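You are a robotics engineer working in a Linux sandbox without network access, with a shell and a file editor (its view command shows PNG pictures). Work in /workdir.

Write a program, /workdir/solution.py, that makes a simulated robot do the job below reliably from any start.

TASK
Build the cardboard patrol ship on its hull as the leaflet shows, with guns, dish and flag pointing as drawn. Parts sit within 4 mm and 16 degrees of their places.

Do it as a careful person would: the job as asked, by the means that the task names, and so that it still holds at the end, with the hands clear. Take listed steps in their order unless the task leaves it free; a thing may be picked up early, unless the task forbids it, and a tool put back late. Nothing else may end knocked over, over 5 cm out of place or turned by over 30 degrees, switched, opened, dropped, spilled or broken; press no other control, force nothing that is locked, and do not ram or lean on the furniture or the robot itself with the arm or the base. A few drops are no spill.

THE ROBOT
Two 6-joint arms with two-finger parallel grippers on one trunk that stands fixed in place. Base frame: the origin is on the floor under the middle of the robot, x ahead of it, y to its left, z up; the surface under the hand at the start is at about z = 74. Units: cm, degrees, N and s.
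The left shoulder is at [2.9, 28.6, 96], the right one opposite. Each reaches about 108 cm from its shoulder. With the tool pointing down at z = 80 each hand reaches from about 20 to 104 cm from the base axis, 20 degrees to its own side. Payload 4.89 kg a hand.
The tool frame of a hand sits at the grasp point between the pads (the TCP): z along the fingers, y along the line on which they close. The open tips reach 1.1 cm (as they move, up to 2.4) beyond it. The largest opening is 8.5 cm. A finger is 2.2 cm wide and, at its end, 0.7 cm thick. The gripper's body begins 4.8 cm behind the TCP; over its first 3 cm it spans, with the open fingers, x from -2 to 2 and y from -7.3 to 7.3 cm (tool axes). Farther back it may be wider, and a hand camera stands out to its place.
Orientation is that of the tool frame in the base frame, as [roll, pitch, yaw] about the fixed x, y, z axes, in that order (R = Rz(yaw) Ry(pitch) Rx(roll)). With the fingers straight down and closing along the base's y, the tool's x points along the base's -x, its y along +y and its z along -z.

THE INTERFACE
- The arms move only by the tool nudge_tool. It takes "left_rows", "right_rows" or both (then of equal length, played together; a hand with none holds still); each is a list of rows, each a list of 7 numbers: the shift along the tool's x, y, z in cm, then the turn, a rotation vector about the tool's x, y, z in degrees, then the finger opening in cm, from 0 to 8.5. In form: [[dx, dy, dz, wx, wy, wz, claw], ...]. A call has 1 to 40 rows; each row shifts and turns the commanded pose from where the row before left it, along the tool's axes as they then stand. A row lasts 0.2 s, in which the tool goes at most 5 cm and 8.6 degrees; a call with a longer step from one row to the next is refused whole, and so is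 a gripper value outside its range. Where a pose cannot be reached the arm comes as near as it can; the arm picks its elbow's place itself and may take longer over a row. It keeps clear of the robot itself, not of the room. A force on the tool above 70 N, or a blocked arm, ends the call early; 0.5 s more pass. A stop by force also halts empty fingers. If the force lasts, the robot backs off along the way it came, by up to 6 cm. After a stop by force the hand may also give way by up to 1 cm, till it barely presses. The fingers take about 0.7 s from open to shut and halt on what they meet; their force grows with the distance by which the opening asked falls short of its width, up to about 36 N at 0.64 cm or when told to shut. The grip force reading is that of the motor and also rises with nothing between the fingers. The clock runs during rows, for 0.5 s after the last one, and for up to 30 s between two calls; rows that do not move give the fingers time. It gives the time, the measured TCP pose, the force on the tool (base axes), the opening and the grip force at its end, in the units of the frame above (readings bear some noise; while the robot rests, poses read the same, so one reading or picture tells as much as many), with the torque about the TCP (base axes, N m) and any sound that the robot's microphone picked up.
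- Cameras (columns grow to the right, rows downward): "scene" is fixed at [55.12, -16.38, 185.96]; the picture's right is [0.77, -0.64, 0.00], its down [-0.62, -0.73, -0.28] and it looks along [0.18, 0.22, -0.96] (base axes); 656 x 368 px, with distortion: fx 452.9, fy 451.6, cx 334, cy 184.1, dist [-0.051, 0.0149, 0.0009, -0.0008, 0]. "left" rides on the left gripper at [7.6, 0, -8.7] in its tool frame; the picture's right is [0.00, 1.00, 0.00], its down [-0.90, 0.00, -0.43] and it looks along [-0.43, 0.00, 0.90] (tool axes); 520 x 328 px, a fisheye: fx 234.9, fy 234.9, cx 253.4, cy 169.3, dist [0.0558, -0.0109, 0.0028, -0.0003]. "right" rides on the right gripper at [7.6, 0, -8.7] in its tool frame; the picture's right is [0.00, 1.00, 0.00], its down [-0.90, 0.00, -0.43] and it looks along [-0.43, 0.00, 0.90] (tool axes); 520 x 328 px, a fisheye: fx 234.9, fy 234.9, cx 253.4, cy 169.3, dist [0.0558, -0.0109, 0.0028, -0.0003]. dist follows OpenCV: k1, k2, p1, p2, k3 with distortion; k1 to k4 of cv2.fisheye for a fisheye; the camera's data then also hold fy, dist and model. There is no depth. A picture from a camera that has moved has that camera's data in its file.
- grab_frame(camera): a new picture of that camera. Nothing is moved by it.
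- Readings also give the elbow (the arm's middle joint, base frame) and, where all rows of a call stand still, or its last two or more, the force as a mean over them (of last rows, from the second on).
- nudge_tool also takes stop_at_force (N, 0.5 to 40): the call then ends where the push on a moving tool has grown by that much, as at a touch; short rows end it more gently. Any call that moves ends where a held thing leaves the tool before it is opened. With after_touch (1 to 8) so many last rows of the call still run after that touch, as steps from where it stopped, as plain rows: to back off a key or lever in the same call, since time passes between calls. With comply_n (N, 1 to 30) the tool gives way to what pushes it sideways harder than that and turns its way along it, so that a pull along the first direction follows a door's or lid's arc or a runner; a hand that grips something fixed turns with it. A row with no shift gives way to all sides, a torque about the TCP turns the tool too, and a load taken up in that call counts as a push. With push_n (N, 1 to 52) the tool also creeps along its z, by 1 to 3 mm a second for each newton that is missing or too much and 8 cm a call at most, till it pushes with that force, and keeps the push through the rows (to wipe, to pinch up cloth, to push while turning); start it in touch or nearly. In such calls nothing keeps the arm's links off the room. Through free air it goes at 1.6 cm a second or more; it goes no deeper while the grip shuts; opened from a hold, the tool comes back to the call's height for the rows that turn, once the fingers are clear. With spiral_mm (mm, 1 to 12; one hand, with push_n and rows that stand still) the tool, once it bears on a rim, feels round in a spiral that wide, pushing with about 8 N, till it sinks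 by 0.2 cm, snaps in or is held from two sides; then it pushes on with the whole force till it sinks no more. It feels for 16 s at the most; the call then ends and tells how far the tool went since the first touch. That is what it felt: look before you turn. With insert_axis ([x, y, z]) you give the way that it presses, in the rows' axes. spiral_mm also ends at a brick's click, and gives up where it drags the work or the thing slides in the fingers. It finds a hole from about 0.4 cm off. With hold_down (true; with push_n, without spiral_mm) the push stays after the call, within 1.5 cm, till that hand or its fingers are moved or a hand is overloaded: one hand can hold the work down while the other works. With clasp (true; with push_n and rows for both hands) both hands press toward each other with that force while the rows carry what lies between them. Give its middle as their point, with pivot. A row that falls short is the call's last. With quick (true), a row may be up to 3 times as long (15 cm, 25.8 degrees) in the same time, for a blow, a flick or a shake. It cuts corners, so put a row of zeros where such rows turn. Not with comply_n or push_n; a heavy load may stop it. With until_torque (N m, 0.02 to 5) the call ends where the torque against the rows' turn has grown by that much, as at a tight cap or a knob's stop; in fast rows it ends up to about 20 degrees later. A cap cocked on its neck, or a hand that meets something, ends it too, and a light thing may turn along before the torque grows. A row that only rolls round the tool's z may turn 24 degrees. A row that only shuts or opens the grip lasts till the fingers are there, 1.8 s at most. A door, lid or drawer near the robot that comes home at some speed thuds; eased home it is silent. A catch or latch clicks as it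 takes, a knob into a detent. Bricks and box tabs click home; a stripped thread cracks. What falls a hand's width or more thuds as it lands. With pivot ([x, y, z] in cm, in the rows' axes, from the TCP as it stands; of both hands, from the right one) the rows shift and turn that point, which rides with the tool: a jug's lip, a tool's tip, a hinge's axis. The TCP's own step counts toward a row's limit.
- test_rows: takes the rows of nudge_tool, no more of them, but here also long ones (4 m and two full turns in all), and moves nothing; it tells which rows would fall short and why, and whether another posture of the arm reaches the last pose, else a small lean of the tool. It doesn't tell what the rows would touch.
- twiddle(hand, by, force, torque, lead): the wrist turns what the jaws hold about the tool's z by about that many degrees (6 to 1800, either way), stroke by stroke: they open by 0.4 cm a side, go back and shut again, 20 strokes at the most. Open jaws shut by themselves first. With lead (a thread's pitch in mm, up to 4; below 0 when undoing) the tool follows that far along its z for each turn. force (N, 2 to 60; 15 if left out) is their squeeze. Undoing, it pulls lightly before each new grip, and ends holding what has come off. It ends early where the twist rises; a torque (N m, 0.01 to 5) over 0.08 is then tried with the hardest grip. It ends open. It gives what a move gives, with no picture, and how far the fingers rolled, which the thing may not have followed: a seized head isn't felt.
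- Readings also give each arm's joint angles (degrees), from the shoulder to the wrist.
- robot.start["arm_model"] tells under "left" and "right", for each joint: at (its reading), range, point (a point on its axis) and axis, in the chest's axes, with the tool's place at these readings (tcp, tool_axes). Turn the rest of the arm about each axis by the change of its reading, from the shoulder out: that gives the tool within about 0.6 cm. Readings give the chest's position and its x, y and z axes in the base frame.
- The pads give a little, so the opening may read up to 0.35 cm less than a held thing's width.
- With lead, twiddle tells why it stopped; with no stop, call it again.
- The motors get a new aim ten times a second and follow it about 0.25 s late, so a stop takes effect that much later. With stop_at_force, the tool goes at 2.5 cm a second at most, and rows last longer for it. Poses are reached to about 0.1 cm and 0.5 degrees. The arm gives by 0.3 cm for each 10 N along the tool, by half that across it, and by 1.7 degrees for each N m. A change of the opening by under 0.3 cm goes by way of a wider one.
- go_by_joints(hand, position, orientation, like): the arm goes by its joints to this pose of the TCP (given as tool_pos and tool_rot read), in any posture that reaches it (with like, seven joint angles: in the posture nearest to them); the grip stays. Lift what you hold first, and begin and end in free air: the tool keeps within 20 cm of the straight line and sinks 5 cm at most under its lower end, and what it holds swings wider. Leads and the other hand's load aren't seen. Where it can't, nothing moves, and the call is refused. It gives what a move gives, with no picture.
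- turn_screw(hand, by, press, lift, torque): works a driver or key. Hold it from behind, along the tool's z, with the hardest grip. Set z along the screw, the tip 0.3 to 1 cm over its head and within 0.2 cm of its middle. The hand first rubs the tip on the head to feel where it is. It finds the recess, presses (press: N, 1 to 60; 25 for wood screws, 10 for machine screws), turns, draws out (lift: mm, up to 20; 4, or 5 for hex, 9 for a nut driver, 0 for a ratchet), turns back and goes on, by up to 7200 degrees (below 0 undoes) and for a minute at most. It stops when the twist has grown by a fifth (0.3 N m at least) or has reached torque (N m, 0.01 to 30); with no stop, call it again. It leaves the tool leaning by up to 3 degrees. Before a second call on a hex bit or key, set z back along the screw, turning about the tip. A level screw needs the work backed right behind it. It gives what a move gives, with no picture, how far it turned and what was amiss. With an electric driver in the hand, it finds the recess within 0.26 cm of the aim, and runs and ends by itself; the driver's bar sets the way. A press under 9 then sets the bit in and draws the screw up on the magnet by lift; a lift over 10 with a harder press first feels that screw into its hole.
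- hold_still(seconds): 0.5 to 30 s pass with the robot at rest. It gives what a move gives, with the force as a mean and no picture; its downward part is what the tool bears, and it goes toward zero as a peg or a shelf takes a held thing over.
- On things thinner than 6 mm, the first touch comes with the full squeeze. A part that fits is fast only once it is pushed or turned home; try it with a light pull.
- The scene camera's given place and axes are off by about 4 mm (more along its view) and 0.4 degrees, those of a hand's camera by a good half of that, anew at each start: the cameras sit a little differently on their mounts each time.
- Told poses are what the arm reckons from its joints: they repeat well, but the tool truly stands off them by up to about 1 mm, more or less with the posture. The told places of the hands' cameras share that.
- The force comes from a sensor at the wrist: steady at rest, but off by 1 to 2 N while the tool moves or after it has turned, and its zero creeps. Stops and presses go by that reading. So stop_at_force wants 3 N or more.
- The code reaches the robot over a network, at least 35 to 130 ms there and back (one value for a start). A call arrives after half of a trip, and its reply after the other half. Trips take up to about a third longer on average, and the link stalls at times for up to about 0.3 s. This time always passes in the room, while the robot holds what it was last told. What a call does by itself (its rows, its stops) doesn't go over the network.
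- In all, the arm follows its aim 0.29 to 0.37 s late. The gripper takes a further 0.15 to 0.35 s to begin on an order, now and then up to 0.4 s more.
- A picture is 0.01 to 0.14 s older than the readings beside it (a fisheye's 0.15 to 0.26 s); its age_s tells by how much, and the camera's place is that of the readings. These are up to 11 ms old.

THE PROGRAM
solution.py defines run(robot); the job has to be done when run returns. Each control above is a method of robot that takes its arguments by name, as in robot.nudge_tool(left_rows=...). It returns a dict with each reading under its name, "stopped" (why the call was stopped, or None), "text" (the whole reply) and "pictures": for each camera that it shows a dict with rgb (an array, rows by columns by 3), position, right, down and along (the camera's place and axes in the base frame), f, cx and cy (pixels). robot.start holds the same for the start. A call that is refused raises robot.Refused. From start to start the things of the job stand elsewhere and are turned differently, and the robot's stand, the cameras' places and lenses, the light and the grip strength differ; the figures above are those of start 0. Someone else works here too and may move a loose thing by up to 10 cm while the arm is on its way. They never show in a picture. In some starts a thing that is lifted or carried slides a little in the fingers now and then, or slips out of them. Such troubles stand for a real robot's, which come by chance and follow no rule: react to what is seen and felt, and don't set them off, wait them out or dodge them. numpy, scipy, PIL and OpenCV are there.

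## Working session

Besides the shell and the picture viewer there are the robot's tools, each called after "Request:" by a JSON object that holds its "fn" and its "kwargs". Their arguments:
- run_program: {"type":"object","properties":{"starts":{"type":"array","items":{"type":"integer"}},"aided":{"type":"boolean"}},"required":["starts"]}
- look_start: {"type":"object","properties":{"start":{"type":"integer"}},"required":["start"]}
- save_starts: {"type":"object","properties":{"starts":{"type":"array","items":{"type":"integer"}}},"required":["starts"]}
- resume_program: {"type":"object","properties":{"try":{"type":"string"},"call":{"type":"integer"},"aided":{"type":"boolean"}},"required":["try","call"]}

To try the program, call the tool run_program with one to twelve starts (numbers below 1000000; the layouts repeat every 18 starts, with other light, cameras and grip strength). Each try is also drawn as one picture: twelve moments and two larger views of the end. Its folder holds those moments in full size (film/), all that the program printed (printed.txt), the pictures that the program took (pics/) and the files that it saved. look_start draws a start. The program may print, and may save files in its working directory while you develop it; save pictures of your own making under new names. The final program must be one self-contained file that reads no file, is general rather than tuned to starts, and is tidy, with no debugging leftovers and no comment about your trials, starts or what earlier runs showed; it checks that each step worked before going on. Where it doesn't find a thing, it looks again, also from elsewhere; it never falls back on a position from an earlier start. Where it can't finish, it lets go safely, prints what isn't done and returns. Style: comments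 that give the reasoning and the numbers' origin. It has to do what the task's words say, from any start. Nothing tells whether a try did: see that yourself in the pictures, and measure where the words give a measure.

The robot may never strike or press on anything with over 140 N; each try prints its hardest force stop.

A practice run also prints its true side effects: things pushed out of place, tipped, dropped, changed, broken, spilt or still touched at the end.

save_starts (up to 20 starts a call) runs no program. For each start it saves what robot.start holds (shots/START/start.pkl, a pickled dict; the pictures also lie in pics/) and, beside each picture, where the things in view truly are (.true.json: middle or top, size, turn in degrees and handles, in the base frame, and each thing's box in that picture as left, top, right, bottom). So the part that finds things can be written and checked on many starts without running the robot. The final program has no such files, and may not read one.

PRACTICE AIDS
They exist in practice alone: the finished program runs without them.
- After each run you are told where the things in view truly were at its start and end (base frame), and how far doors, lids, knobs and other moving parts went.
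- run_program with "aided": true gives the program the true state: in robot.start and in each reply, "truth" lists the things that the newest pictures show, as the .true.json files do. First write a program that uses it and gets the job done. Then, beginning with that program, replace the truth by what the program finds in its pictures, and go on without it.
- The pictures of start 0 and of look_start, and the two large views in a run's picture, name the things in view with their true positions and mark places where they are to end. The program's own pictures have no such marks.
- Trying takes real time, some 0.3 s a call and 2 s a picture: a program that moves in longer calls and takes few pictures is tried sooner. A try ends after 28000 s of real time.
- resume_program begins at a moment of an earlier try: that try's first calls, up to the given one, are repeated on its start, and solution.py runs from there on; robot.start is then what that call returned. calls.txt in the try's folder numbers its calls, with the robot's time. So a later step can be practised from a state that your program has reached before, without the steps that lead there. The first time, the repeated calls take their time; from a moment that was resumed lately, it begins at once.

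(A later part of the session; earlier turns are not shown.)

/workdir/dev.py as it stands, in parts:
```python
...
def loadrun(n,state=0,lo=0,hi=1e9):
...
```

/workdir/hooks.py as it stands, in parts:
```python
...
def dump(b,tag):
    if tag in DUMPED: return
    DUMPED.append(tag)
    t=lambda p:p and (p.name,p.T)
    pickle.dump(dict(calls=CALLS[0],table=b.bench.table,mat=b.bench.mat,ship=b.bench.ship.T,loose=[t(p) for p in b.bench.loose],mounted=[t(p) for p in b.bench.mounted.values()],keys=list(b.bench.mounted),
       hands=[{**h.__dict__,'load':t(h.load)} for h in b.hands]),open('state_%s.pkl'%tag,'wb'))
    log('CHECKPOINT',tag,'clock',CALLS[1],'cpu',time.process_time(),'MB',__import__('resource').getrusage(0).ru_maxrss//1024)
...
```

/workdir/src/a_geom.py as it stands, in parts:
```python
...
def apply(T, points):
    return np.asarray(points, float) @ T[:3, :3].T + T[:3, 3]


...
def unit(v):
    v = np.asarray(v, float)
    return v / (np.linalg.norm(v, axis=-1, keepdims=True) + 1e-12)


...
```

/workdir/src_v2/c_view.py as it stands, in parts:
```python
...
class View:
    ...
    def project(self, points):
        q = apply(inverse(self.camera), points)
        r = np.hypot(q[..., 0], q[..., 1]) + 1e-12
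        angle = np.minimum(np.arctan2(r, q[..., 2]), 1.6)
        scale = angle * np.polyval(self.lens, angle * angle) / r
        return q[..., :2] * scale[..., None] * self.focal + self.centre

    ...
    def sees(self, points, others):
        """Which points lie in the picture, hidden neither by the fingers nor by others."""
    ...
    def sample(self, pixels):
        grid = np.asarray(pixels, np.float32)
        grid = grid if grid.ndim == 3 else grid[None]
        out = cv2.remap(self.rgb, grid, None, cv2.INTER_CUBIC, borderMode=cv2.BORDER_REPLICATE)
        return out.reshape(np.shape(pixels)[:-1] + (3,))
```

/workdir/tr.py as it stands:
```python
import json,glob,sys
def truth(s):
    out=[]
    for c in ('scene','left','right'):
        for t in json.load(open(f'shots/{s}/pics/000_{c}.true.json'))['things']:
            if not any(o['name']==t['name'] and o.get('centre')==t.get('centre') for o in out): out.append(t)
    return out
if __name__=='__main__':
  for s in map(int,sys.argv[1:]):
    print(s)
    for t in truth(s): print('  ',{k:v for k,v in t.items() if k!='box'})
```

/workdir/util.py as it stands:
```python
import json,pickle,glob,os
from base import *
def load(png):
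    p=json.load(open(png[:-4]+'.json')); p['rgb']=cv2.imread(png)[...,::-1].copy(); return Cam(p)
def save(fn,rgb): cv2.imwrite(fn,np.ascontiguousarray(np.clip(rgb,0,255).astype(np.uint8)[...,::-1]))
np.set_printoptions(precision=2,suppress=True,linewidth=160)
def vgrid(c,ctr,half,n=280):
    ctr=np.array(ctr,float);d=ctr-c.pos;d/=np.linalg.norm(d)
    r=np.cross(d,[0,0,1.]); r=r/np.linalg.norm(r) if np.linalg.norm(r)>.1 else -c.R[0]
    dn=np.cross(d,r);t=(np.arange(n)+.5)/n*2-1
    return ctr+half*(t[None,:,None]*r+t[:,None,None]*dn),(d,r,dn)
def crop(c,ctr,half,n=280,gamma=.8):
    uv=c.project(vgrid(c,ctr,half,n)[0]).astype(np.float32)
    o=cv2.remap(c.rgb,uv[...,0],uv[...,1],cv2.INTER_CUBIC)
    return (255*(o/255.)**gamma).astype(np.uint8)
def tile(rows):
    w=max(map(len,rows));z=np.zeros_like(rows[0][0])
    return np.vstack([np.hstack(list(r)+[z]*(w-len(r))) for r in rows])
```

```bash
cd /workdir && cat src/h_rig.py src/i_scout.py
```

```text
# ---------------------------------------------------------------------------
# Moving and looking
# ---------------------------------------------------------------------------


class Trouble(Exception):
    """Something is not as it should be."""


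class Rig:
    def __init__(self, robot):
        self.robot, self.bench = robot, Bench()
        self.hands = [Hand(name, robot.start) for name in ("left", "right")]
        self.last_seen = {}     # where a part of each name went missing

    def play(self, paths, **options):
        """Lead each hand through its poses. Tells why the robot stopped early, if it did."""
        count = max(map(len, paths.values()))
        origins = {hand: hand.tool[:3, 3] for hand in self.hands}
        for first in range(0, count, 40):
            batch = {hand: (path + path[-1:] * count)[first:min(first + 40, count)]
                     for hand, path in paths.items()}
            rows = {hand.name + "_rows": hand.rows(path) for hand, path in batch.items()}
            try:
                reply = self.robot.nudge_tool(**rows, **options)
            except self.robot.Refused as refusal:
                raise Trouble(f"a move was refused: {refusal}") from refusal
            for hand in self.hands:
                hand.read(reply)
            for hand, path in batch.items():
                # Rows go on from the last aim, but from the tool itself after a stop.
                hand.aim = hand.tool if reply["stopped"] else path[-1]
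                log("   mv", hand.name[0], len(path), hand.tool[:3, 3], "e", hand.tool[:3, 3] - path[-1][:3, 3], apart(hand.tool, path[-1])[1], "F", hand.force, "M", hand.moment, "w", hand.opening, reply["stopped"] or "")  #DEV
            for hand in self.hands:
                if hand.load and hand.is_empty:
                    # The arm stops late, so the part lies some 10 cm back along its way.
                    back = (origins[hand] - hand.tool[:3, 3]) * [1, 1, 0]
                    self.last_seen[hand.load.name] = hand.tool[:3, 3] + unit(back) * min(10, np.hypot(*back[:2]))
                    hand.load, self.bench.stray = None, True
                    raise Trouble("it has slipped out of the fingers")
            if reply["stopped"]:
                return reply["stopped"]
        return None

    def follow(self, paths, **options):
        """A move through free air, with two rows of rest so that a picture can follow."""
        stopped = self.play({hand: path + path[-1:] * 2 for hand, path in paths.items()}, **options)
        for hand in paths:
            # Tools end 0.05 cm and 0.3 degrees off at random, so the record of the aim takes
            # over only a share of a small miss. A large one means that the record was wrong.
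            miss = untwist(inverse(hand.aim) @ hand.tool)
            shift, turn = apart(hand.aim, hand.tool)
            hand.aim = hand.aim @ twist(miss * np.repeat([1 if shift > 0.2 else 0.4,
                                                          1 if turn > 0.9 else 0.2], 3))
            stopped = stopped or ("out of reach" if shift > 1.2 else None)
        if stopped:
            raise Trouble(f"a move ended early: {stopped}")

    def park(self, hand):
        """High up and off to the hand's own side."""
        rest = tool_pose([42, 60 * hand.side, self.bench.table + 36])
        if apart(hand.aim, rest)[0] > 1:
            self.follow({hand: self.bench.route(hand, rest)})

    def travel(self, hand, goal, opening=None):
        """Go there over everything that stands in between, with the other arm out of the way."""
        self.park(self.hands[hand is self.hands[0]])
        if opening is not None:
            roomy = self.bench.raised(hand, hand.aim, np.linspace(hand.opening, opening, 5), 0.5)
            if roomy is not hand.aim:
                self.glide(hand, roomy, 3.0)
            hand.asked = opening
        self.follow({hand: self.bench.route(hand, goal)})

    def glide(self, hand, goal, step=1.0, **options):
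        self.follow({hand: hand.path(hand.aim, goal, step)}, **options)

    def fingers(self, hand, opening):
        hand.asked = float(np.clip(opening, 0, WIDE))
        self.play({hand: [hand.aim] * 3})

    def look(self, hand):
        return View(self.robot.grab_frame(camera=hand.name)["pictures"][hand.name], hand)


# ---------------------------------------------------------------------------
# Finding things
# ---------------------------------------------------------------------------


class Scout(Rig):
    def __init__(self, robot):
        super().__init__(robot)
        self.refuted = []       # finds that a closer look did not bear out

    def look_from(self, goals):
        """Both hands go to their goals, side by side, and take a picture each."""
        bench = self.bench
        self.follow({hand: bench.route(hand, bench.raised(hand, goal, [hand.opening], 2.0))
                     for hand, goal in zip(self.hands, goals)})
        return [self.look(hand) for hand in self.hands]

    def look_round(self, point, back, hand=None):
        """Six pictures from all sides, with the fingers so far back from over the point."""
        bench, hand = self.bench, hand or self.hands[bool(point[1] < 0)]
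        point = np.r_[max(point[0], 36), point[1:]]         # no nearer to the trunk
        opening = hand.asked if hand.load else WIDE
        heading, views = hand.posture(tool_pose(point))[0], []
        for roll in np.linspace(-150, 150, 6) * (1 if hand.posture(hand.aim)[2] < 0 else -1):
            goal = hand.leant_in(tool_pose(point, heading + roll) @ pose([back, 0, 0]))
            self.travel(hand, bench.raised(hand, goal, [WIDE, hand.opening], 2.0), opening)
            views.append(self.look(hand))
        return views

    def find_mat(self):
        views, bench = [], self.bench
        for x in (62, 45, 78):
            for y in (-11, 11):
                views += self.look_from([tool_pose([x, y + 25 * hand.side, bench.table + 40])
                                         for hand in self.hands])
            bench.mat = find_mat(views, bench.table)
            if bench.mat is not None:
                return views
        raise Trouble("the cutting mat is not to be seen")

    def sweep(self):
        """Pictures of the mat and all round it, from 25 cm up and some 14 cm apart."""
        views = []
        for row, x in enumerate((-35, -22.5, -10, 2.5, 15)):
            for y in (38, 22, 6) if row % 2 else (10, 26, 42):
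                places = [apply(self.bench.mat, [x, y - 24 + 24 * hand.side, 16]) for hand in self.hands]
                views += self.look_from([hand.leant_in(tool_pose(np.maximum(place, [36, -np.inf, 0])))
                                         for hand, place in zip(self.hands, places)])
        return views

    def area(self, margin):
        x, y = self.bench.mat[:2, 3]
        return x - 33 - margin, x + 18 + margin, y - 37 - margin, y + 37 + margin

    def find_ship(self, views):
        bench = self.bench
        found = EdgeVolume(views, self.area(28), bench.table, 0.5).search("hull", np.eye(4), 3, [])
        for hull in found:
            hull.shape = (bench.ship or hull).shape
            fit([(hull, best_views(hull.middle, views, [], 8))], leeway=(1, 1, 1, 0.1, 0.1, 5),
                widths=(5, 3, 2))
        return max(found, key=lambda hull: support(hull, best_views(hull.middle, views, [], 8)))

    def balance(self, views):
        """Each camera's colour cast, from the mat's blue."""
        points = apply(self.bench.mat, plane_grid(-16, 16, -33, 33, 0, 1.0).reshape(-1, 3))
        for hand in self.hands:
            tints = [tint(view.sample(view.project(points)))[view.sees(points, [self.bench.ship])]
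                     for view in views if view.hand is hand]
            hand.cast = np.median(np.vstack(tints), 0) - MAT_TINT

    def follow_ship(self, views):
        """The hull stands loose, and each arm has it up to 0.1 cm elsewhere."""
        bench, ship = self.bench, self.bench.ship
        near, far = (ship.at(pose(ship.T[:3, 3], yaw_of(ship.T))) for _ in range(2))
        for attempt, widths in ((near, (2, 1.2, 0.9)), (far, (5, 3, 1.5, 0.9))):
            fit([(attempt, views)], bench.loose, (1, 1, 0.1, 0.02, 0.02, 5), widths)
        scores = [support(near, views, bench.loose), support(far, views, bench.loose) - 0.02]
        log("  ship", diff(ship.T, near.T), diff(ship.T, far.T), near.T[:3, 3], *scores[::-1])  #DEV
        if max(scores) < 0.4:
            views = self.look_round(ship.T[:3, 3] + (ship.height + 14) * UP, 4, views[-1].hand)
            found = self.find_ship(views)
            fit([(found, views)], bench.loose, (1, 1, 1, 0.1, 0.1, 5))
            ship.T = max(found, ship, key=lambda hull: support(hull, views, bench.loose)).T
            raise Trouble("the hull is not where it was")
        # A single picture may show only the long sides, which leave the place along them open.
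        if len(views) > 1:
            ship.T = (near, far)[np.argmax(scores)].T

    def calibrate(self, hand, views):
        """A camera sits some 2 mm and 0.2 degrees off its told place. Pictures from a hand
        that has turned agree with each other only once that is corrected."""
        bench, turned = self.bench, []
        above = bench.ship.T[:3, 3] + [0, 0, DECK + 7]
        for yaw in (-110, 0, 110):
            self.travel(hand, tool_pose(above, hand.posture(tool_pose(above))[0] + yaw))
            turned.append(self.look(hand))
        things = [thing.at(pose([*thing.T[:2, 3], bench.table], yaw_of(thing.T)))
                  for thing in bench.things() if np.linalg.norm(thing.middle - above) < 30]
        views = [view for view in views if view.hand is hand]
        fit([(thing, best_views(thing.middle, views, [], 4) + turned) for thing in things], things,
            (1, 1, 0.1, 0.1, 0.1, 5), (5, 3, 2, 1.2, 0.9), calibrate=[hand])
        log("cal", hand.name, hand.mount_error * [1, 1, 1, 57, 57, 57], things[0].T[:3, 3], support(things[0], turned))  #DEV
        if min(support(things[0], [view]) for view in turned) < 0.45:
            raise Trouble("the pictures of the hull do not agree")

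    def rate(self, parts, views, leeway, widths):
        """(score, part) for the parts, each fitted to the nearest views of one hand; best first."""
        bench, rated = self.bench, []
        for part in parts:
            near = best_views(part.middle, views, [bench.ship], 8)
            near = [view for view in near if view.hand is near[0].hand][:4]
            fit([(part, near)], bench.things(), leeway, widths)
            doubt = sum(0.1 for old in self.refuted if old.name == part.name
                        and np.linalg.norm(old.middle - part.middle) < 1)
            score = likeness(part, near, bench.things()) - doubt
            rated.append((score - 0.5 * bench.oddness(part) if score > 0.3 else score, part))
        return sorted(rated, key=lambda pair: -pair[0])

    def on_table(self, names, views, area, tumbled=False):
        volume = EdgeVolume(views, area, self.bench.table, 0.2)
        parts = [part for name in dict.fromkeys(names) for rest in rests(name)[:None if tumbled else 1]
                 for part in volume.search(name, rest, 6 if tilt_of(rest) else 8 + 5 * names.count(name),
                                           self.bench.things())]
        rated = self.rate(parts, views, ON_TABLE, (2.5, 1.2))
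        # A fallen part may also be propped on a neighbour.
        propped = [part.at(shifted(part.T, z * UP)) for _, part in rated[:6] for z in (0, 0.6) if tumbled]
        return rated + self.rate(propped, views, ANYHOW, (5, 3, 2, 1.2))

    def anyhow(self, name, views, area):
        parts = EdgeCloud(views, area, self.bench, 2 + 1.2 * SHAPES[name].radius).search(name, 60)
        return self.rate(parts, views, ANYHOW, (4, 2.5, 1.5, 0.9))

    def survey(self):
        bench = self.bench = Bench()
        high = self.find_mat()
        views = self.sweep()
        bench.ship = self.find_ship(high + views)
        bench.ship.T[2, 3] = bench.table
        fit([(bench.ship, views)], leeway=(1, 1, 0.01, 0.1, 0.1, 5), widths=(5, 3, 2, 1.2),
            calibrate=self.hands)
        self.balance(views)
        names = [step.name for step in LEAFLET]
        for score, part in self.on_table(names, views, self.area(15)):
            if score > 0.45 and part.name in names and part.gap(bench.loose, 0.1) > 0:
                names.remove(part.name)
                bench.loose.append(part)
                log("found", part.name, round(score, 2), part.middle, round(yaw_of(part.T)))  #DEV
        for hand in self.hands:
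            self.calibrate(hand, views)

    def examine(self, part):
        """How a part really lies that is about there, or None if there is no such part."""
        bench, point = self.bench, part.middle
        views = self.look_round([*point[:2], part.corners[:, 2].max() + 4], 2)
        self.review(views, point)
        area = square(point, 2 * part.shape.radius + 2)
        rated = self.rate([part], views, ANYHOW, (4, 2.5, 1.5, 0.9)) + self.anyhow(part.name, views, area)
        rated += self.on_table([part.name], views, area, tumbled=True)
        tries = [part for _, part in sorted(rated, key=lambda pair: -pair[0])[:8]]
        tries += lookalikes(tries[0])
        for attempt in tries:
            fit([(attempt, views)], bench.things(), ANYHOW, (3, 2, 1.2, 0.9))
        scores = [evidence(attempt, views, bench.things()) * math.exp(-3 * bench.oddness(attempt))
                  for attempt in tries]
        best = tries[np.argmax(scores)]
        if best.name == "tube bundle":
            rolled = [other for other in lookalikes(best) if other.T[:3, 1] @ best.T[:3, 1] > 0.9]
            best = min(rolled, key=lambda other: tilt_of(other.T))
        # Small parts show their tilt only to some 5 degrees; lying flat is the likelier.
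        flat = best.at(pose(best.middle) @ tipping(best.T[:3, :3] @ nearest_rest(best)[2, :3])
                       @ pose(-best.middle) @ best.T)
        fit([(flat, views)], bench.things(), (1, 1, 1, 0.01, 0.01, 15))
        log("EXAM", best.name, best.middle, best.T[2, :3], "like", likeness(best, views, bench.things()), "flat", likeness(flat, views, bench.things()), "odd", bench.oddness(best), "ev", max(scores), next(((scores[k].round(), tries[k].T[2, :3].round(1)) for k in np.argsort(scores)[::-1] if misplacement(tries[k], best.T)[1] > 20), None))  #DEV
        if support(flat, views, bench.things()) > support(best, views, bench.things()) - 0.03:
            best = flat
        best.examined = True
        # Laid on some other part, a shape gets a likeness under 0.45 and an evidence under 50.
        if likeness(best, views, bench.things()) - 0.5 * bench.oddness(best) > 0.5 or max(scores) > 110:
            return best
        self.refuted.append(part)
        return None

    def take_stock(self, part):
        """Add a part that is about there to what is known. Tells whether it is there."""
        part = self.examine(part)
        if part:
            self.bench.loose.append(part)
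        return bool(part)

    def review(self, views, point):
        """Bring what is known round the point up to date: things get moved and knocked."""
        bench = self.bench
        if bench.ship.distance([point])[0] < 10:
            self.follow_ship(views)
        for part in [part for part in bench.loose if np.linalg.norm((part.middle - point)[:2]) < 18]:
            near = best_views(part.middle, views, [bench.ship], 4)
            if len(near) > 2:
                fit([(part, near)], bench.things(), (0.3, 0.3, 0.1, 0.1, 0.1, 5))
                if support(part, near, bench.things()) < 0.35:
                    log("GONE", part.name)  #DEV
                    self.forget(part)

    def forget(self, part):
        """Strike a part from what is known, so that it is looked for anew."""
        self.bench.loose.remove(part)
        self.last_seen[part.name] = part.middle

    def sightings(self, name):
        """Rated finds: round where the part was last, on all the table, on the ship, under it."""
        bench, ship = self.bench, self.bench.ship
        low, high = 13, ship.height + 9

        def around(point, height):
            point, area = np.r_[point[:2], bench.table], square(point, 22)
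            views = self.look_round(point + height * UP, 4)
            self.review(views, point)
            return self.on_table([name], views, area, tumbled=True) + self.anyhow(name, views, area)

        if name in self.last_seen:
            last = self.last_seen.pop(name)
            yield around(last, low)
            if ship.distance([last])[0] < 10:
                yield around(last, high)
        for hand in self.hands:
            self.park(hand)
        yield self.on_table([name], self.sweep(), self.area(20), tumbled=True)
        for x, y in ((-11, 0), (11, 0), (14, 12), (-14, 12), (-14, -12), (14, -12)):
            yield around(apply(ship.T, [x, y, 0]), low if y else high)

    def seek(self, name):
        """Look for a part until a close look bears a find out. Tells whether one did."""
        for rated in self.sightings(name):
            rated.sort(key=lambda pair: -pair[0])
            log("SEEK", name, *["%.2f %s %d;" % (s, p.middle.round(1), tilt_of(p.T)) for s, p in rated[:3]])  #DEV
            for least in (0.32, 0.4, 0.4):
                if rated and rated[0][0] > least:
                    place = rated[0][1].middle
                    if self.take_stock(rated[0][1]):
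                        return True
                    rated = [pair for pair in rated[1:] if np.linalg.norm(pair[1].middle - place) > 2]
        return False
```

```bash
cd /workdir && cat src/j_build.py
```

```text
# ---------------------------------------------------------------------------
# Building
# ---------------------------------------------------------------------------


class Builder(Scout):
    def __init__(self, robot):
        super().__init__(robot)
        self.unfound = Counter()        # vain searches, by the part's name

    def overhead(self, hand, T, opening):
        """A pose beside T from which the camera looks straight down past it."""
        aside = (T - T @ hand.mount)[:3, 3] * [1, 1, 0]
        for share in (1.0, 0.6, 0.3):
            P = shifted(T, share * aside)
            if hand.reaches(P) and self.bench.raised(hand, P, [opening], 1.2) is P:
                return P
        return hand.drawn_in(shifted(T, 2 * UP))

    def pick(self, part, take):
        """Come down on the part in three stages, looking at it after each, and grip it."""
        bench, hand, grip, views = self.bench, take.hand, take.grip, []
        aslant = take.standoff[:2].any()
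        hover = take.standoff if aslant else (part.height + 1) * UP

        def tool_at(shift):
            return shifted(part.T @ grip.T, shift)

        def confirm(least):
            view = self.look(hand)
            if Edges(part, view, bench.things()).share > 0.3:
                views.append(view)
                was = part.T  #DEV
                refit(part, views, bench.things(), (1, 1, 0.1 if views[1:] else 0.01, 0.1, 0.1, 15))
                log("  see", diff(was, part.T), likeness(part, views[-1:], bench.things()), support(part, views[-1:], bench.things()), part.T[2, 3])  #DEV
                if likeness(part, [view], bench.things()) < least:
                    raise Trouble("it is not where it was")

        self.travel(hand, self.overhead(hand, tool_at(take.standoff + 1.5 * UP), take.opening), take.opening)
        retreat = None
        try:
            # The nearer the hand, the deeper the part lies in its shade.
            confirm(0.3 if part.examined else 0.5)
            self.travel(hand, tool_at(hover))
            confirm(0.25 if part.examined else 0.35)
            if not part.examined and self.may_be_reversed(part, views):
                raise Trouble("it may point the other way")
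            retreat = hand.aim
            self.glide(hand, tool_at(0), 0.5, stop_at_force=8)
            confirm(0.2)
            self.fingers(hand, 0 if grip.rough else grip.width - SQUEEZE)
            if hand.is_empty or not grip.rough and abs(hand.opening - grip.width) > 0.35:
                self.fingers(hand, take.opening)
                raise Trouble("the fingers did not shut on it")
        except Trouble:
            self.forget(part)
            if retreat is not None:
                self.glide(hand, retreat)
            raise
        # The pads turn the part square to them and bring it to their middle.
        tips = pose([0, 0, tip_reach(grip.width)])
        off = untwist(inverse(hand.tool @ tips) @ tool_at(0) @ tips) * [1, 0, 1, 0, 1, 0]
        hand.load = part.at(tips @ twist(off) @ inverse(grip.held @ tips))
        log("  shut", diff(inverse(hand.tool) @ part.T, hand.load.T), "dw", hand.opening - grip.width)  #DEV
        bench.loose.remove(part)
        if aslant:
            self.glide(hand, retreat)

    def may_be_reversed(self, part, views):
        """From afar, some parts look much the same either way round."""
        if PERIOD[part.name] < 360:
            return False
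        middle = pose(part.shape.middle)
        other = part.at(part.T @ middle @ pose(yaw=180) @ inverse(middle))
        others = [thing for thing in self.bench.things() if thing is not part]
        fit([(other, views)], others)
        log("  flip", support(part, views, others) - support(other, views, others))  #DEV
        return support(other, views, others) > support(part, views, others) - 0.02

    def look_with_load(self, hand):
        """A picture past the held part, in which it is also checked that the part has not slid."""
        view, axes = self.look(hand), hand.tool[:3, :3]
        held = hand.load.at(hand.tool @ hand.load.T)

        def fitted(sinkings, leeway):
            tries = [held.at(shifted(held.T, -sunk * UP)) for sunk in sinkings]
            for attempt in tries:
                fit([(attempt, [view])], (), leeway, (3, 2, 1.2, 0.9), axes)
            return max(((support(attempt, [view]), attempt) for attempt in tries), key=lambda pair: pair[0])

        # It may sit as it did, have sunk, or have twisted. A freer fit always does a little
        # better, so it is believed only where it does so clearly.
        fits = [fitted([0], (0.005, 0.1, 0.005, 0.1, 0.1, 0.1)),
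                fitted([0, 0.5, 1], (0.005, 0.1, 0.5, 0.1, 0.1, 0.1)),
                fitted([0, 0.5, 1], (0.5, 0.1, 0.5, 0.1, 15, 0.1))]
        case = np.argmax([score - 0.1 * k for k, (score, _) in enumerate(fits)])
        score, seen = fits[case]
        log("  load", case, *[x for s, p in fits for x in (s, ((p.middle - held.middle) @ axes), apart(p.T, held.T)[1])])  #DEV
        if score > 0.25:
            hand.load.T = inverse(hand.tool) @ seen.T
        if score < 0.25 or case == 2:
            raise Trouble("it has slid in the fingers")
        view.covers.append(seen)
        return view

    def lay(self, plan):
        """Set the held part down on the table, and see how it has come to lie."""
        bench, hand = self.bench, plan.take.hand
        down = plan.goal @ inverse(hand.load.T)
        tips = apply(down, hand_bulk(round(hand.opening + 0.5, 1)).corners)[:, 2].min()
        down = shifted(down, max(0, bench.table + 0.1 - tips) * UP)
        self.travel(hand, shifted(down, 3 * UP))
        self.play({hand: hand.path(hand.aim, down, 0.15)}, stop_at_force=4)
        log("  LAID", (hand.tool - down)[:3, 3], hand.force)  #DEV
        part = self.let_go(hand, plan.opening).at(plan.goal)
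        self.take_stock(part)

    def let_go(self, hand, opening):
        part, hand.load = hand.load.at(hand.tool @ hand.load.T), None
        self.last_seen[part.name] = part.middle
        self.fingers(hand, max(opening, hand.opening + 0.5))
        self.glide(hand, shifted(hand.aim, (part.height + 1.5) * UP))
        return part

    def empty_hands(self):
        """Set down what a hand still holds after some trouble."""
        for hand in self.hands:
            if hand.load:
                self.fingers(hand, hand.asked)      # by now they have shut, if it has gone
                held = hand.load.at(hand.tool @ hand.load.T)
                take = Take(0, hand, Grip(0, inverse(hand.load.T), inverse(hand.load.T), hand.opening, True), None, None)
                spots = free_spots(self.bench, self.hands, held)
                for rest in sorted(rests(held.name), key=lambda rest: -rest[2, :3] @ held.T[2, :3]):
                    plan = plan_setting_down(self.bench, held, take, spots, rest)
                    if plan:
                        self.lay(plan)
                        break
                else:
                    raise Trouble("there is no place to set it down")

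    def parent(self, step):
        return next((part for part in self.bench.on_ship() if part.name == step.parent), self.bench.ship)

    def sight_seat(self, hand, step, turn):
        """Bring the held part over its seat, looking twice on the way. Gives the seat's pose."""
        views = []
        for height in (6, step.depth + 1):
            T = shifted(self.parent(step).T @ step.seat @ turn @ inverse(hand.load.T), height * UP)
            self.travel(hand, T if views else self.overhead(hand, T, hand.opening))
            views.append(self.look_with_load(hand))
            self.follow_ship(views)
        parent = self.parent(step)
        if parent is not self.bench.ship:
            # Parts have some play on their pegs, and it adds up toward the masthead.
            was = parent.T  #DEV
            fit([(parent, views)], [self.bench.ship], (0.05, 0.05, 0.05, 0.02, 0.02, 1), (1.5, 0.9))
            log("  parent", diff(was, parent.T), support(parent, views, [self.bench.ship]))  #DEV
        return parent.T @ step.seat

    def probe(self, hand, T, depth):
        """Lower the part just past the taper of its peg, toward the tool pose T.

        The arm gives, so a miss presses with 10 N at most. Gives None if the part went
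        on freely, else the way to which it wants to go (zero: nothing tells).
        """
        above, below = (shifted(T, (depth + z) * UP) for z in (0.25, -0.4))
        for _ in range(2):
            self.glide(hand, above, 0.5)
            if np.linalg.norm((hand.tool - above)[:2, 3]) < 0.08:
                break
        force, moment = hand.force, hand.moment
        self.play({hand: hand.path(hand.aim, below, 0.15) + [below] * 2})
        force, moment = hand.force - force, hand.moment - moment
        log("  PROBE", (hand.tool - below)[:3, 3], "F", force, "M", moment)  #DEV
        if force[2] < 2.5:
            return None
        if hand.load.name == "tube bundle":
            # Its flat ends meet the slot's rim squarely; the torque tells which end does.
            lever = np.cross(force, moment) / (force @ force) * [1, 1, 0]
            if np.linalg.norm(lever) > 1.2:
                along = (T @ hand.load.T)[:3, 1]
                return -along * np.sign(along @ lever)
        on_taper = hand.tool[2, 3] - below[2, 3] < 0.34 and np.hypot(*force[:2]) > 0.25 * force[2]
        return unit(force * [1, 1, 0]) * on_taper

    def insert(self, step, plan):
        """Bring the held part onto its pegs, let go, and look at how it sits."""
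        bench, hand = self.bench, plan.take.hand
        turn = pose(yaw=yaw_of(inverse(self.parent(step).T @ step.seat) @ plan.goal))
        # A peg's taper leads in from 0.18 cm off, so the tries are 0.2 cm apart.
        for x, y in ((0, 0), (0, 0), (0.2, 0), (-0.2, 0), (0, 0.2), (0, -0.2)):
            seat = self.sight_seat(hand, step, turn)
            T = shifted(seat @ turn @ inverse(hand.load.T), apply(pose(yaw=yaw_and_lean(hand.aim)[0]), [x, y, 0]))
            for _ in range(4):
                way = self.probe(hand, T, step.depth)
                if way is None or not way.any():
                    break
                T = shifted(T, 0.08 * way)
            if way is None:
                break
            self.glide(hand, shifted(T, (step.depth + 1) * UP))
        else:
            raise Trouble("it does not go on")
        self.play({hand: hand.path(hand.aim, shifted(T, 0.05 * UP), 0.2)}, stop_at_force=6)
        log("  DOWN", (hand.tool - T)[:3, 3], hand.force)  #DEV
        home = hand.tool[2, 3] - T[2, 3] < 0.25
        part = self.let_go(hand, plan.opening).at(seat)
        views = [self.look(hand)]
        fit([(part, views)], bench.things(), (0.1, 0.1, 0.1, 1, 1, 5))
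        log("  SEATED", diff(seat, part.T), support(part, views, bench.things()))  #DEV
        if home and apart(part.T, seat)[0] < 0.22 and support(part, views, bench.things()) > 0.38:
            bench.loose.append(part.at(seat))
        else:
            self.take_stock(part)

    def accept(self, number):
        """Count the step as done if a part has been seen to sit in its place."""
        bench, step = self.bench, LEAFLET[number]
        seat = self.parent(step).T @ step.seat
        for part in bench.named(step.name):
            shift, turn = misplacement(part, seat)
            if shift < 0.3 and turn < 10:       # the task allows 0.4 cm and 16 degrees
                bench.loose.remove(part)
                bench.mounted[number] = part.at(inverse(bench.ship.T) @ seat)
                bench.rebuild_ship()
                return True
        return False

    def find_missing(self, wanted):
        """Parts whose place is unknown are looked for at once, lest the hand meet them."""
        bench = self.bench
        for name in dict.fromkeys([wanted, *PINCHES]):
            due = sum(step.name == name for k, step in enumerate(LEAFLET) if k not in bench.mounted)
            while len(bench.named(name)) < due and self.unfound[name] < (
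                    2 if name == wanted and not bench.named(name) else 1):
                self.unfound[name] += not self.seek(name)
        bench.stray = False

    def advance(self, step):
        """Mount the part, or else make one move that brings that nearer."""
        bench, seat = self.bench, self.parent(step).T @ step.seat
        part = min(bench.named(step.name), key=lambda p: np.linalg.norm(p.middle - seat[:3, 3]))
        direct = plan_mounting(bench, self.hands, part, seat)
        plan = direct or plan_relay(bench, self.hands, part, seat)
        if not plan:
            part, plan = plan_making_room(bench, self.hands, part)
        if not plan:
            self.rake(part)
            return
        log("STEP", part.name, "direct" if direct else "RELAY", plan.take.hand.name, "lean", 180 - tilt_of(part.T @ plan.take.grip.T), "w", plan.take.grip.width, *([] if direct else ["%d>%d" % (tilt_of(part.T), tilt_of(plan.goal)), "rough" * bool(plan.take.grip.rough), "aslant" * bool(plan.take.standoff[:2].any())]), "cost", plan.cost)  #DEV
        try:
            self.pick(part, plan.take)
            if direct:
                self.insert(step, plan)
            else:
                self.lay(plan)
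        except Trouble:
            bench.failed.append(plan.take)
            raise

    def rake(self, part):
        """Sweep a part that cannot be gripped out from beside the ship."""
        plan = plan_raking(self.bench, self.hands, part)
        if not plan:
            self.forget(part)
            raise Trouble("no hand can get at it")
        hand, T, standoff, stroke = plan
        log("STEP", part.name, "RAKE", stroke, 180 - tilt_of(T))  #DEV
        self.travel(hand, shifted(T, standoff), RAKE)
        self.forget(part)
        try:
            self.glide(hand, T, 0.5, stop_at_force=6)
            self.glide(hand, shifted(T, stroke), 0.3, stop_at_force=4)
        finally:
            self.glide(hand, T)
            self.glide(hand, shifted(T, standoff))
        self.take_stock(part.at(shifted(part.T, stroke / 2)))

    def mount(self, number):
        """A part that falls on its back takes four rounds; there is room for three such falls."""
        step, self.bench.failed = LEAFLET[number], []
        for _ in range(14):
            try:
                self.empty_hands()
                self.find_missing(step.name)
                if not self.bench.named(step.name):
                    break
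                if self.accept(number):
                    return
                self.advance(step)
                if self.accept(number):
                    return
            except Trouble as trouble:
                print(f"{step.name}: {trouble}")
                log("TROUBLE", trouble)  #DEV
        raise Trouble(f"the {step.name} could not be {'mounted' if self.bench.named(step.name) else 'found'}")

    def inspect(self):
        """Look the whole ship over. What is not seen in its place counts as undone again."""
        bench, ship = self.bench, self.bench.ship
        hand, views = self.hands[bool(ship.middle[1] < 0)], []
        for x in (-9, 10):
            views += self.look_round(apply(ship.T, [x, 0, ship.height + 2.5]), 3, hand)
        self.follow_ship(views)
        for number in sorted(bench.mounted, reverse=True):
            part = bench.mounted[number].at(ship.T @ bench.mounted[number].T)
            fit([(part, views)], [ship], (0.05, 0.05, 0.05, 0.5, 0.5, 3), (1.5, 0.9))
            log("INSPECT", number, support(part, views, [ship]), diff(ship.T @ bench.mounted[number].T, part.T))  #DEV
            # A part that bears another is largely hidden by it, and needs no further proof.
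            if support(part, views, [ship]) < 0.35 and all(LEAFLET[k].parent != part.name for k in bench.mounted):
                del bench.mounted[number]
                bench.rebuild_ship()
                self.take_stock(part)

    def build(self):
        """Survey, build and inspect; after a setback in any of them, go on from there."""
        surveyed = False
        for _ in range(4):
            try:
                if not surveyed:
                    self.survey()
                    surveyed = True
                for number in range(len(LEAFLET)):
                    if number not in self.bench.mounted:
                        self.mount(number)
                self.inspect()
                if len(self.bench.mounted) == len(LEAFLET):
                    return
            except Trouble as trouble:
                print(f"Setback: {trouble}")
                log("TROUBLE", trouble)  #DEV
                self.stand_clear()

    def stand_clear(self):
        """Set down what is held and take both hands away, as far as that can be done."""
        for action in (self.empty_hands, *[functools.partial(self.park, hand) for hand in self.hands]):
            try:
                action()
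            except Trouble as trouble:
                print(f"While standing clear: {trouble}")


def run(robot):
    builder = Builder(robot)
    try:
        builder.build()
    finally:
        builder.stand_clear()
        undone = [step.name for k, step in enumerate(LEAFLET) if k not in builder.bench.mounted]
        print("Not mounted: " + ", ".join(undone) if undone else "All parts are mounted.")
```

```bash
cd /workdir && cat dev.py ed.py leaf.py t1.py; ls runs; du -sh runs; df -h . | tail -1
```

```text
import json,pickle,glob,os,sys,time
os.environ.setdefault('OPENBLAS_NUM_THREADS','1')
for _f in sorted(glob.glob('/workdir/src/*.py')): exec(compile(open(_f).read(),_f,'exec'))
from util import save,tile
from tr import truth
def loadpic(png):
    p=json.load(open(png[:-4]+'.json')); p['rgb']=cv2.imread(png)[...,::-1].copy(); return p
def survey(s):
    st,log=pickle.load(open(sorted(glob.glob(f'/workdir/runs/*_start{s}/survey.pkl'))[-1],'rb'))
    H={n:Hand(n,st) for n in('left','right')};V=[]
    for k,p,rep in log: H[k].read(rep);V.append(View(p,H[k]))
    return H,V
def log(*a): print(*[('%.2f'%x if isinstance(x,(float,np.floating)) else x) for x in a])
def diff(A,B):
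    d=untwist(inverse(A)@B);return '[%.2f %.2f %.2f|%.1f %.1f %.1f]'%(*d[:3],*np.degrees(d[3:]))
def rundir(n):
    n=str(n);return glob.glob('/workdir/runs/%03d_start%s'%(int(n.split('_')[0]),n.split('_')[1] if '_' in n else '*'))[0]
def loadrun(n,state=0,lo=0,hi=1e9):
    d=rundir(n);S=pickle.load(open(f'{d}/state_{state}.pkl','rb'));t=lambda p:p and Thing(p[0],SHAPES[p[0]],p[1])
    H={}
    for h in S['hands']:
        x=Hand.__new__(Hand);x.__dict__.update(h);H[x.name]=x
    B=Bench();B.table=S['table'];B.mat=S['mat'];B.ship=t(('hull',S['ship']));B.loose=[t(p) for p in S['loose']];B.mounted=dict(zip(S.get('keys',range(20)),map(t,S['mounted'])));B.rebuild_ship()
    V={};f=open(d+'/views.pkl','rb')
    while True:
        try:r=pickle.load(f)
        except EOFError:break
        h=H[r['hand']];h.tool,h.opening,ld=r['tools'][h.name]
        if not lo<=r['call']<=hi: continue
        v=View({**r['pic'],'rgb':cv2.imdecode(r['pic']['rgb'],1)},h);v.tool=h.tool;v.opening=h.opening;v.load=t(ld);v.tools=r['tools'];V[r['call']]=v
    return H,B,V
def overlay(v,things,ctr=None,half=None,S=2,others=(),gamma=.7):
    im=255*(np.clip(v.rgb,0,255)/255)**gamma;o=np.zeros(2)
    if ctr is not None:
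        o=np.rint(v.project(np.array(ctr,float))-half);im=cv2.warpAffine(im,np.array([[1,0,-o[0]],[0,1,-o[1]]]),(2*half,2*half))
    im=cv2.resize(im,None,fx=S,fy=S,interpolation=cv2.INTER_CUBIC)
    for th in things:
        e=Edges(th,v,others)
        for u in (v.project(apply(th.T,e.points))-o+.5)*S:
            if 0<=u[0]<im.shape[1] and 0<=u[1]<im.shape[0]: im[int(u[1]):int(u[1])+1+(S>3),int(u[0]):int(u[0])+1+(S>3)]=(255,0,0)
    return im
def offline(n,state,lo,hi):
    H,B,V=loadrun(n,state,lo,hi);b=Builder.__new__(Builder);b.bench=B;b.hands=[H['left'],H['right']];b.last_seen={};b.refuted=[];b.unfound=Counter()
    for h in b.hands:h.load=None
    V=list(V.values());b.look_round=lambda *a,**k:V
    return b,B,V
def sub(f,a,b,c=1):
    f=f if '.' in f else __import__('glob').glob('/workdir/src/%s_*.py'%f)[0]
    s=open(f).read();assert a in s,(f,a);open(f,'w').write(s.replace(a,b,c))
def between(f,a,b,new):
    f=f if '.' in f else __import__('glob').glob('/workdir/src/%s_*.py'%f)[0]
    s=open(f).read();i=s.index(a);j=s.index(b,i) if b else len(s);open(f,'w').write(s[:i]+new+s[j:])
from util import *
import sys
fs=sorted(glob.glob(sys.argv[1]+'/pics/*t.png')); fs=[f for f in fs if '/000_' not in f]
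S=46
a,b=np.meshgrid(np.arange(42*S)/S,np.arange(28*S)/S)
P=np.array([84.5,19.2,74.2])+a[...,None]*[0,-1,0]+(28-b)[...,None]*np.array([.5,0,.866])
best=np.full(a.shape,1e9);out=np.zeros(a.shape+(3,),np.uint8)
for f in fs:
    c=load(f);uv=c.project(P).astype(np.float32)
    im=cv2.remap(c.rgb,uv[...,0],uv[...,1],cv2.INTER_LANCZOS4)
    d=np.hypot(uv[...,0]-253,uv[...,1]-160)
    m=d<best;best[m]=d[m];out[m]=im[m]
o=out.astype(np.float32);o=o+1.0*(o-cv2.GaussianBlur(o,(0,0),3))
save('tmp/leaf.png',o)
from dev import *
np.set_printoptions(precision=2,suppress=True,linewidth=200)
for n,st,name,T in pickle.load(open('tmp/cases.pkl','rb')).values():
    b,B,V=offline(n,st,0,0);p=Thing(name,SHAPES[name],T);B.loose=[p];step=LEAFLET[st]
    t=time.time();pl=plan_relay(B,b.hands,p,b.parent(step).T@step.seat);print(name,pl and (pl.goal[2,:3],pl.take.grip.width,pl.take.grip.rough),round(time.time()-t),flush=True)
b,B,V=offline('14_3',12,474,485)
rng=np.random.default_rng(1)
for k in range(30):
    name=rng.choice(['small gun','anchor locker','radome','red flag','mast platform','tube bundle','main gun'])
    while True:
        x,y=rng.uniform(-21,21),rng.uniform(-7,7);R=rests(name,8);R=R[rng.integers(len(R))]
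        p=Thing(name,SHAPES[name],B.ship.T@pose([x,y,1.35 if abs(x)<15 and abs(y)<5.5 else 0],rng.uniform(0,360))@R)
        if p.at(shifted(p.T,[0,0,.05])).gap([Thing('h',HULL_BULK,B.ship.T)],1)>0:break
    B.loose=[p];t=time.time();pl=plan_removal(B,b.hands,p,free_spots(B,b.hands,p));t1=time.time()
    r=None if pl else plan_raking(B,b.hands,p)
    if not pl or pl.take.grip.width<1:print(name,'%.1f %.1f'%(x,y),'grip %.2f'%pl.take.grip.width if pl else 'rake %d'%(180-tilt_of(r[1])) if r else 'NONE','%.0f %.0f'%(t1-t,time.time()-t1),flush=True)
002_start0
003_start16
004_start16
005_start0
005_start1
005_start2
006_start1
006_start12
006_start14
006_start17
006_start6
006_start7
006_start9
007_start16
008_start16
009_start16
010_start16
011_start16
012_start3
012_start4
012_start8
013_start3
014_start3
015_start10
015_start11
015_start13
015_start5
016_start18
016_start19
016_start22
016_start24
016_start25
016_start26
016_start27
016_start35
017_start26
018_start20
018_start28
018_start33
3.8G	runs
/dev/vda        252G  5.2G   76G   7% /
```

```bash
cd /workdir && cat > t3.py <<'E'
from dev import *
runs=['12_3','12_4','12_8','15_5','15_10','15_11','15_13','16_18','16_19','16_24','16_25','16_27','16_35','18_20','18_33']
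S=14;ims=[]
a,b=np.meshgrid(np.arange(44*S)/S-1,np.arange(30*S)/S)
for r in runs:
    try:H,B,V=loadrun(r,0,0,75)
    except Exception as e: print(r,e);continue
    P=apply(B.mat,np.array([17.3,21,0.2])+a[...,None]*[0,-1,0]+(30-b)[...,None]*np.array([.5,0,.866]))
    best=np.full(a.shape,1e9);out=np.zeros(a.shape+(3,),np.float32)
    for v in V.values():
        uv=v.project(P);d=np.linalg.norm(P-v.eye,axis=2)/np.maximum(unit(v.eye-P)@(B.mat[:3,:3]@[-.866,0,.5]),.01)
        ok=v.sees(P.reshape(-1,3),[B.ship]).reshape(a.shape)
        m=ok&(d<best);best[m]=d[m];out[m]=v.sample(uv)[m]
    ims.append(out)
pickle.dump(ims,open('tmp/leafs.pkl','wb'))
g=[np.clip(i/np.percentile(i,80,axis=(0,1))*230,0,255) for i in ims]
while len(g)%3:g.append(g[0]*0)
im=np.vstack([np.hstack(g[k:k+3]) for k in range(0,len(g),3)])
save('tmp/leafs.png',im);print(im.shape)
E
python t3.py
```

```text
(2100, 1848, 3)
```

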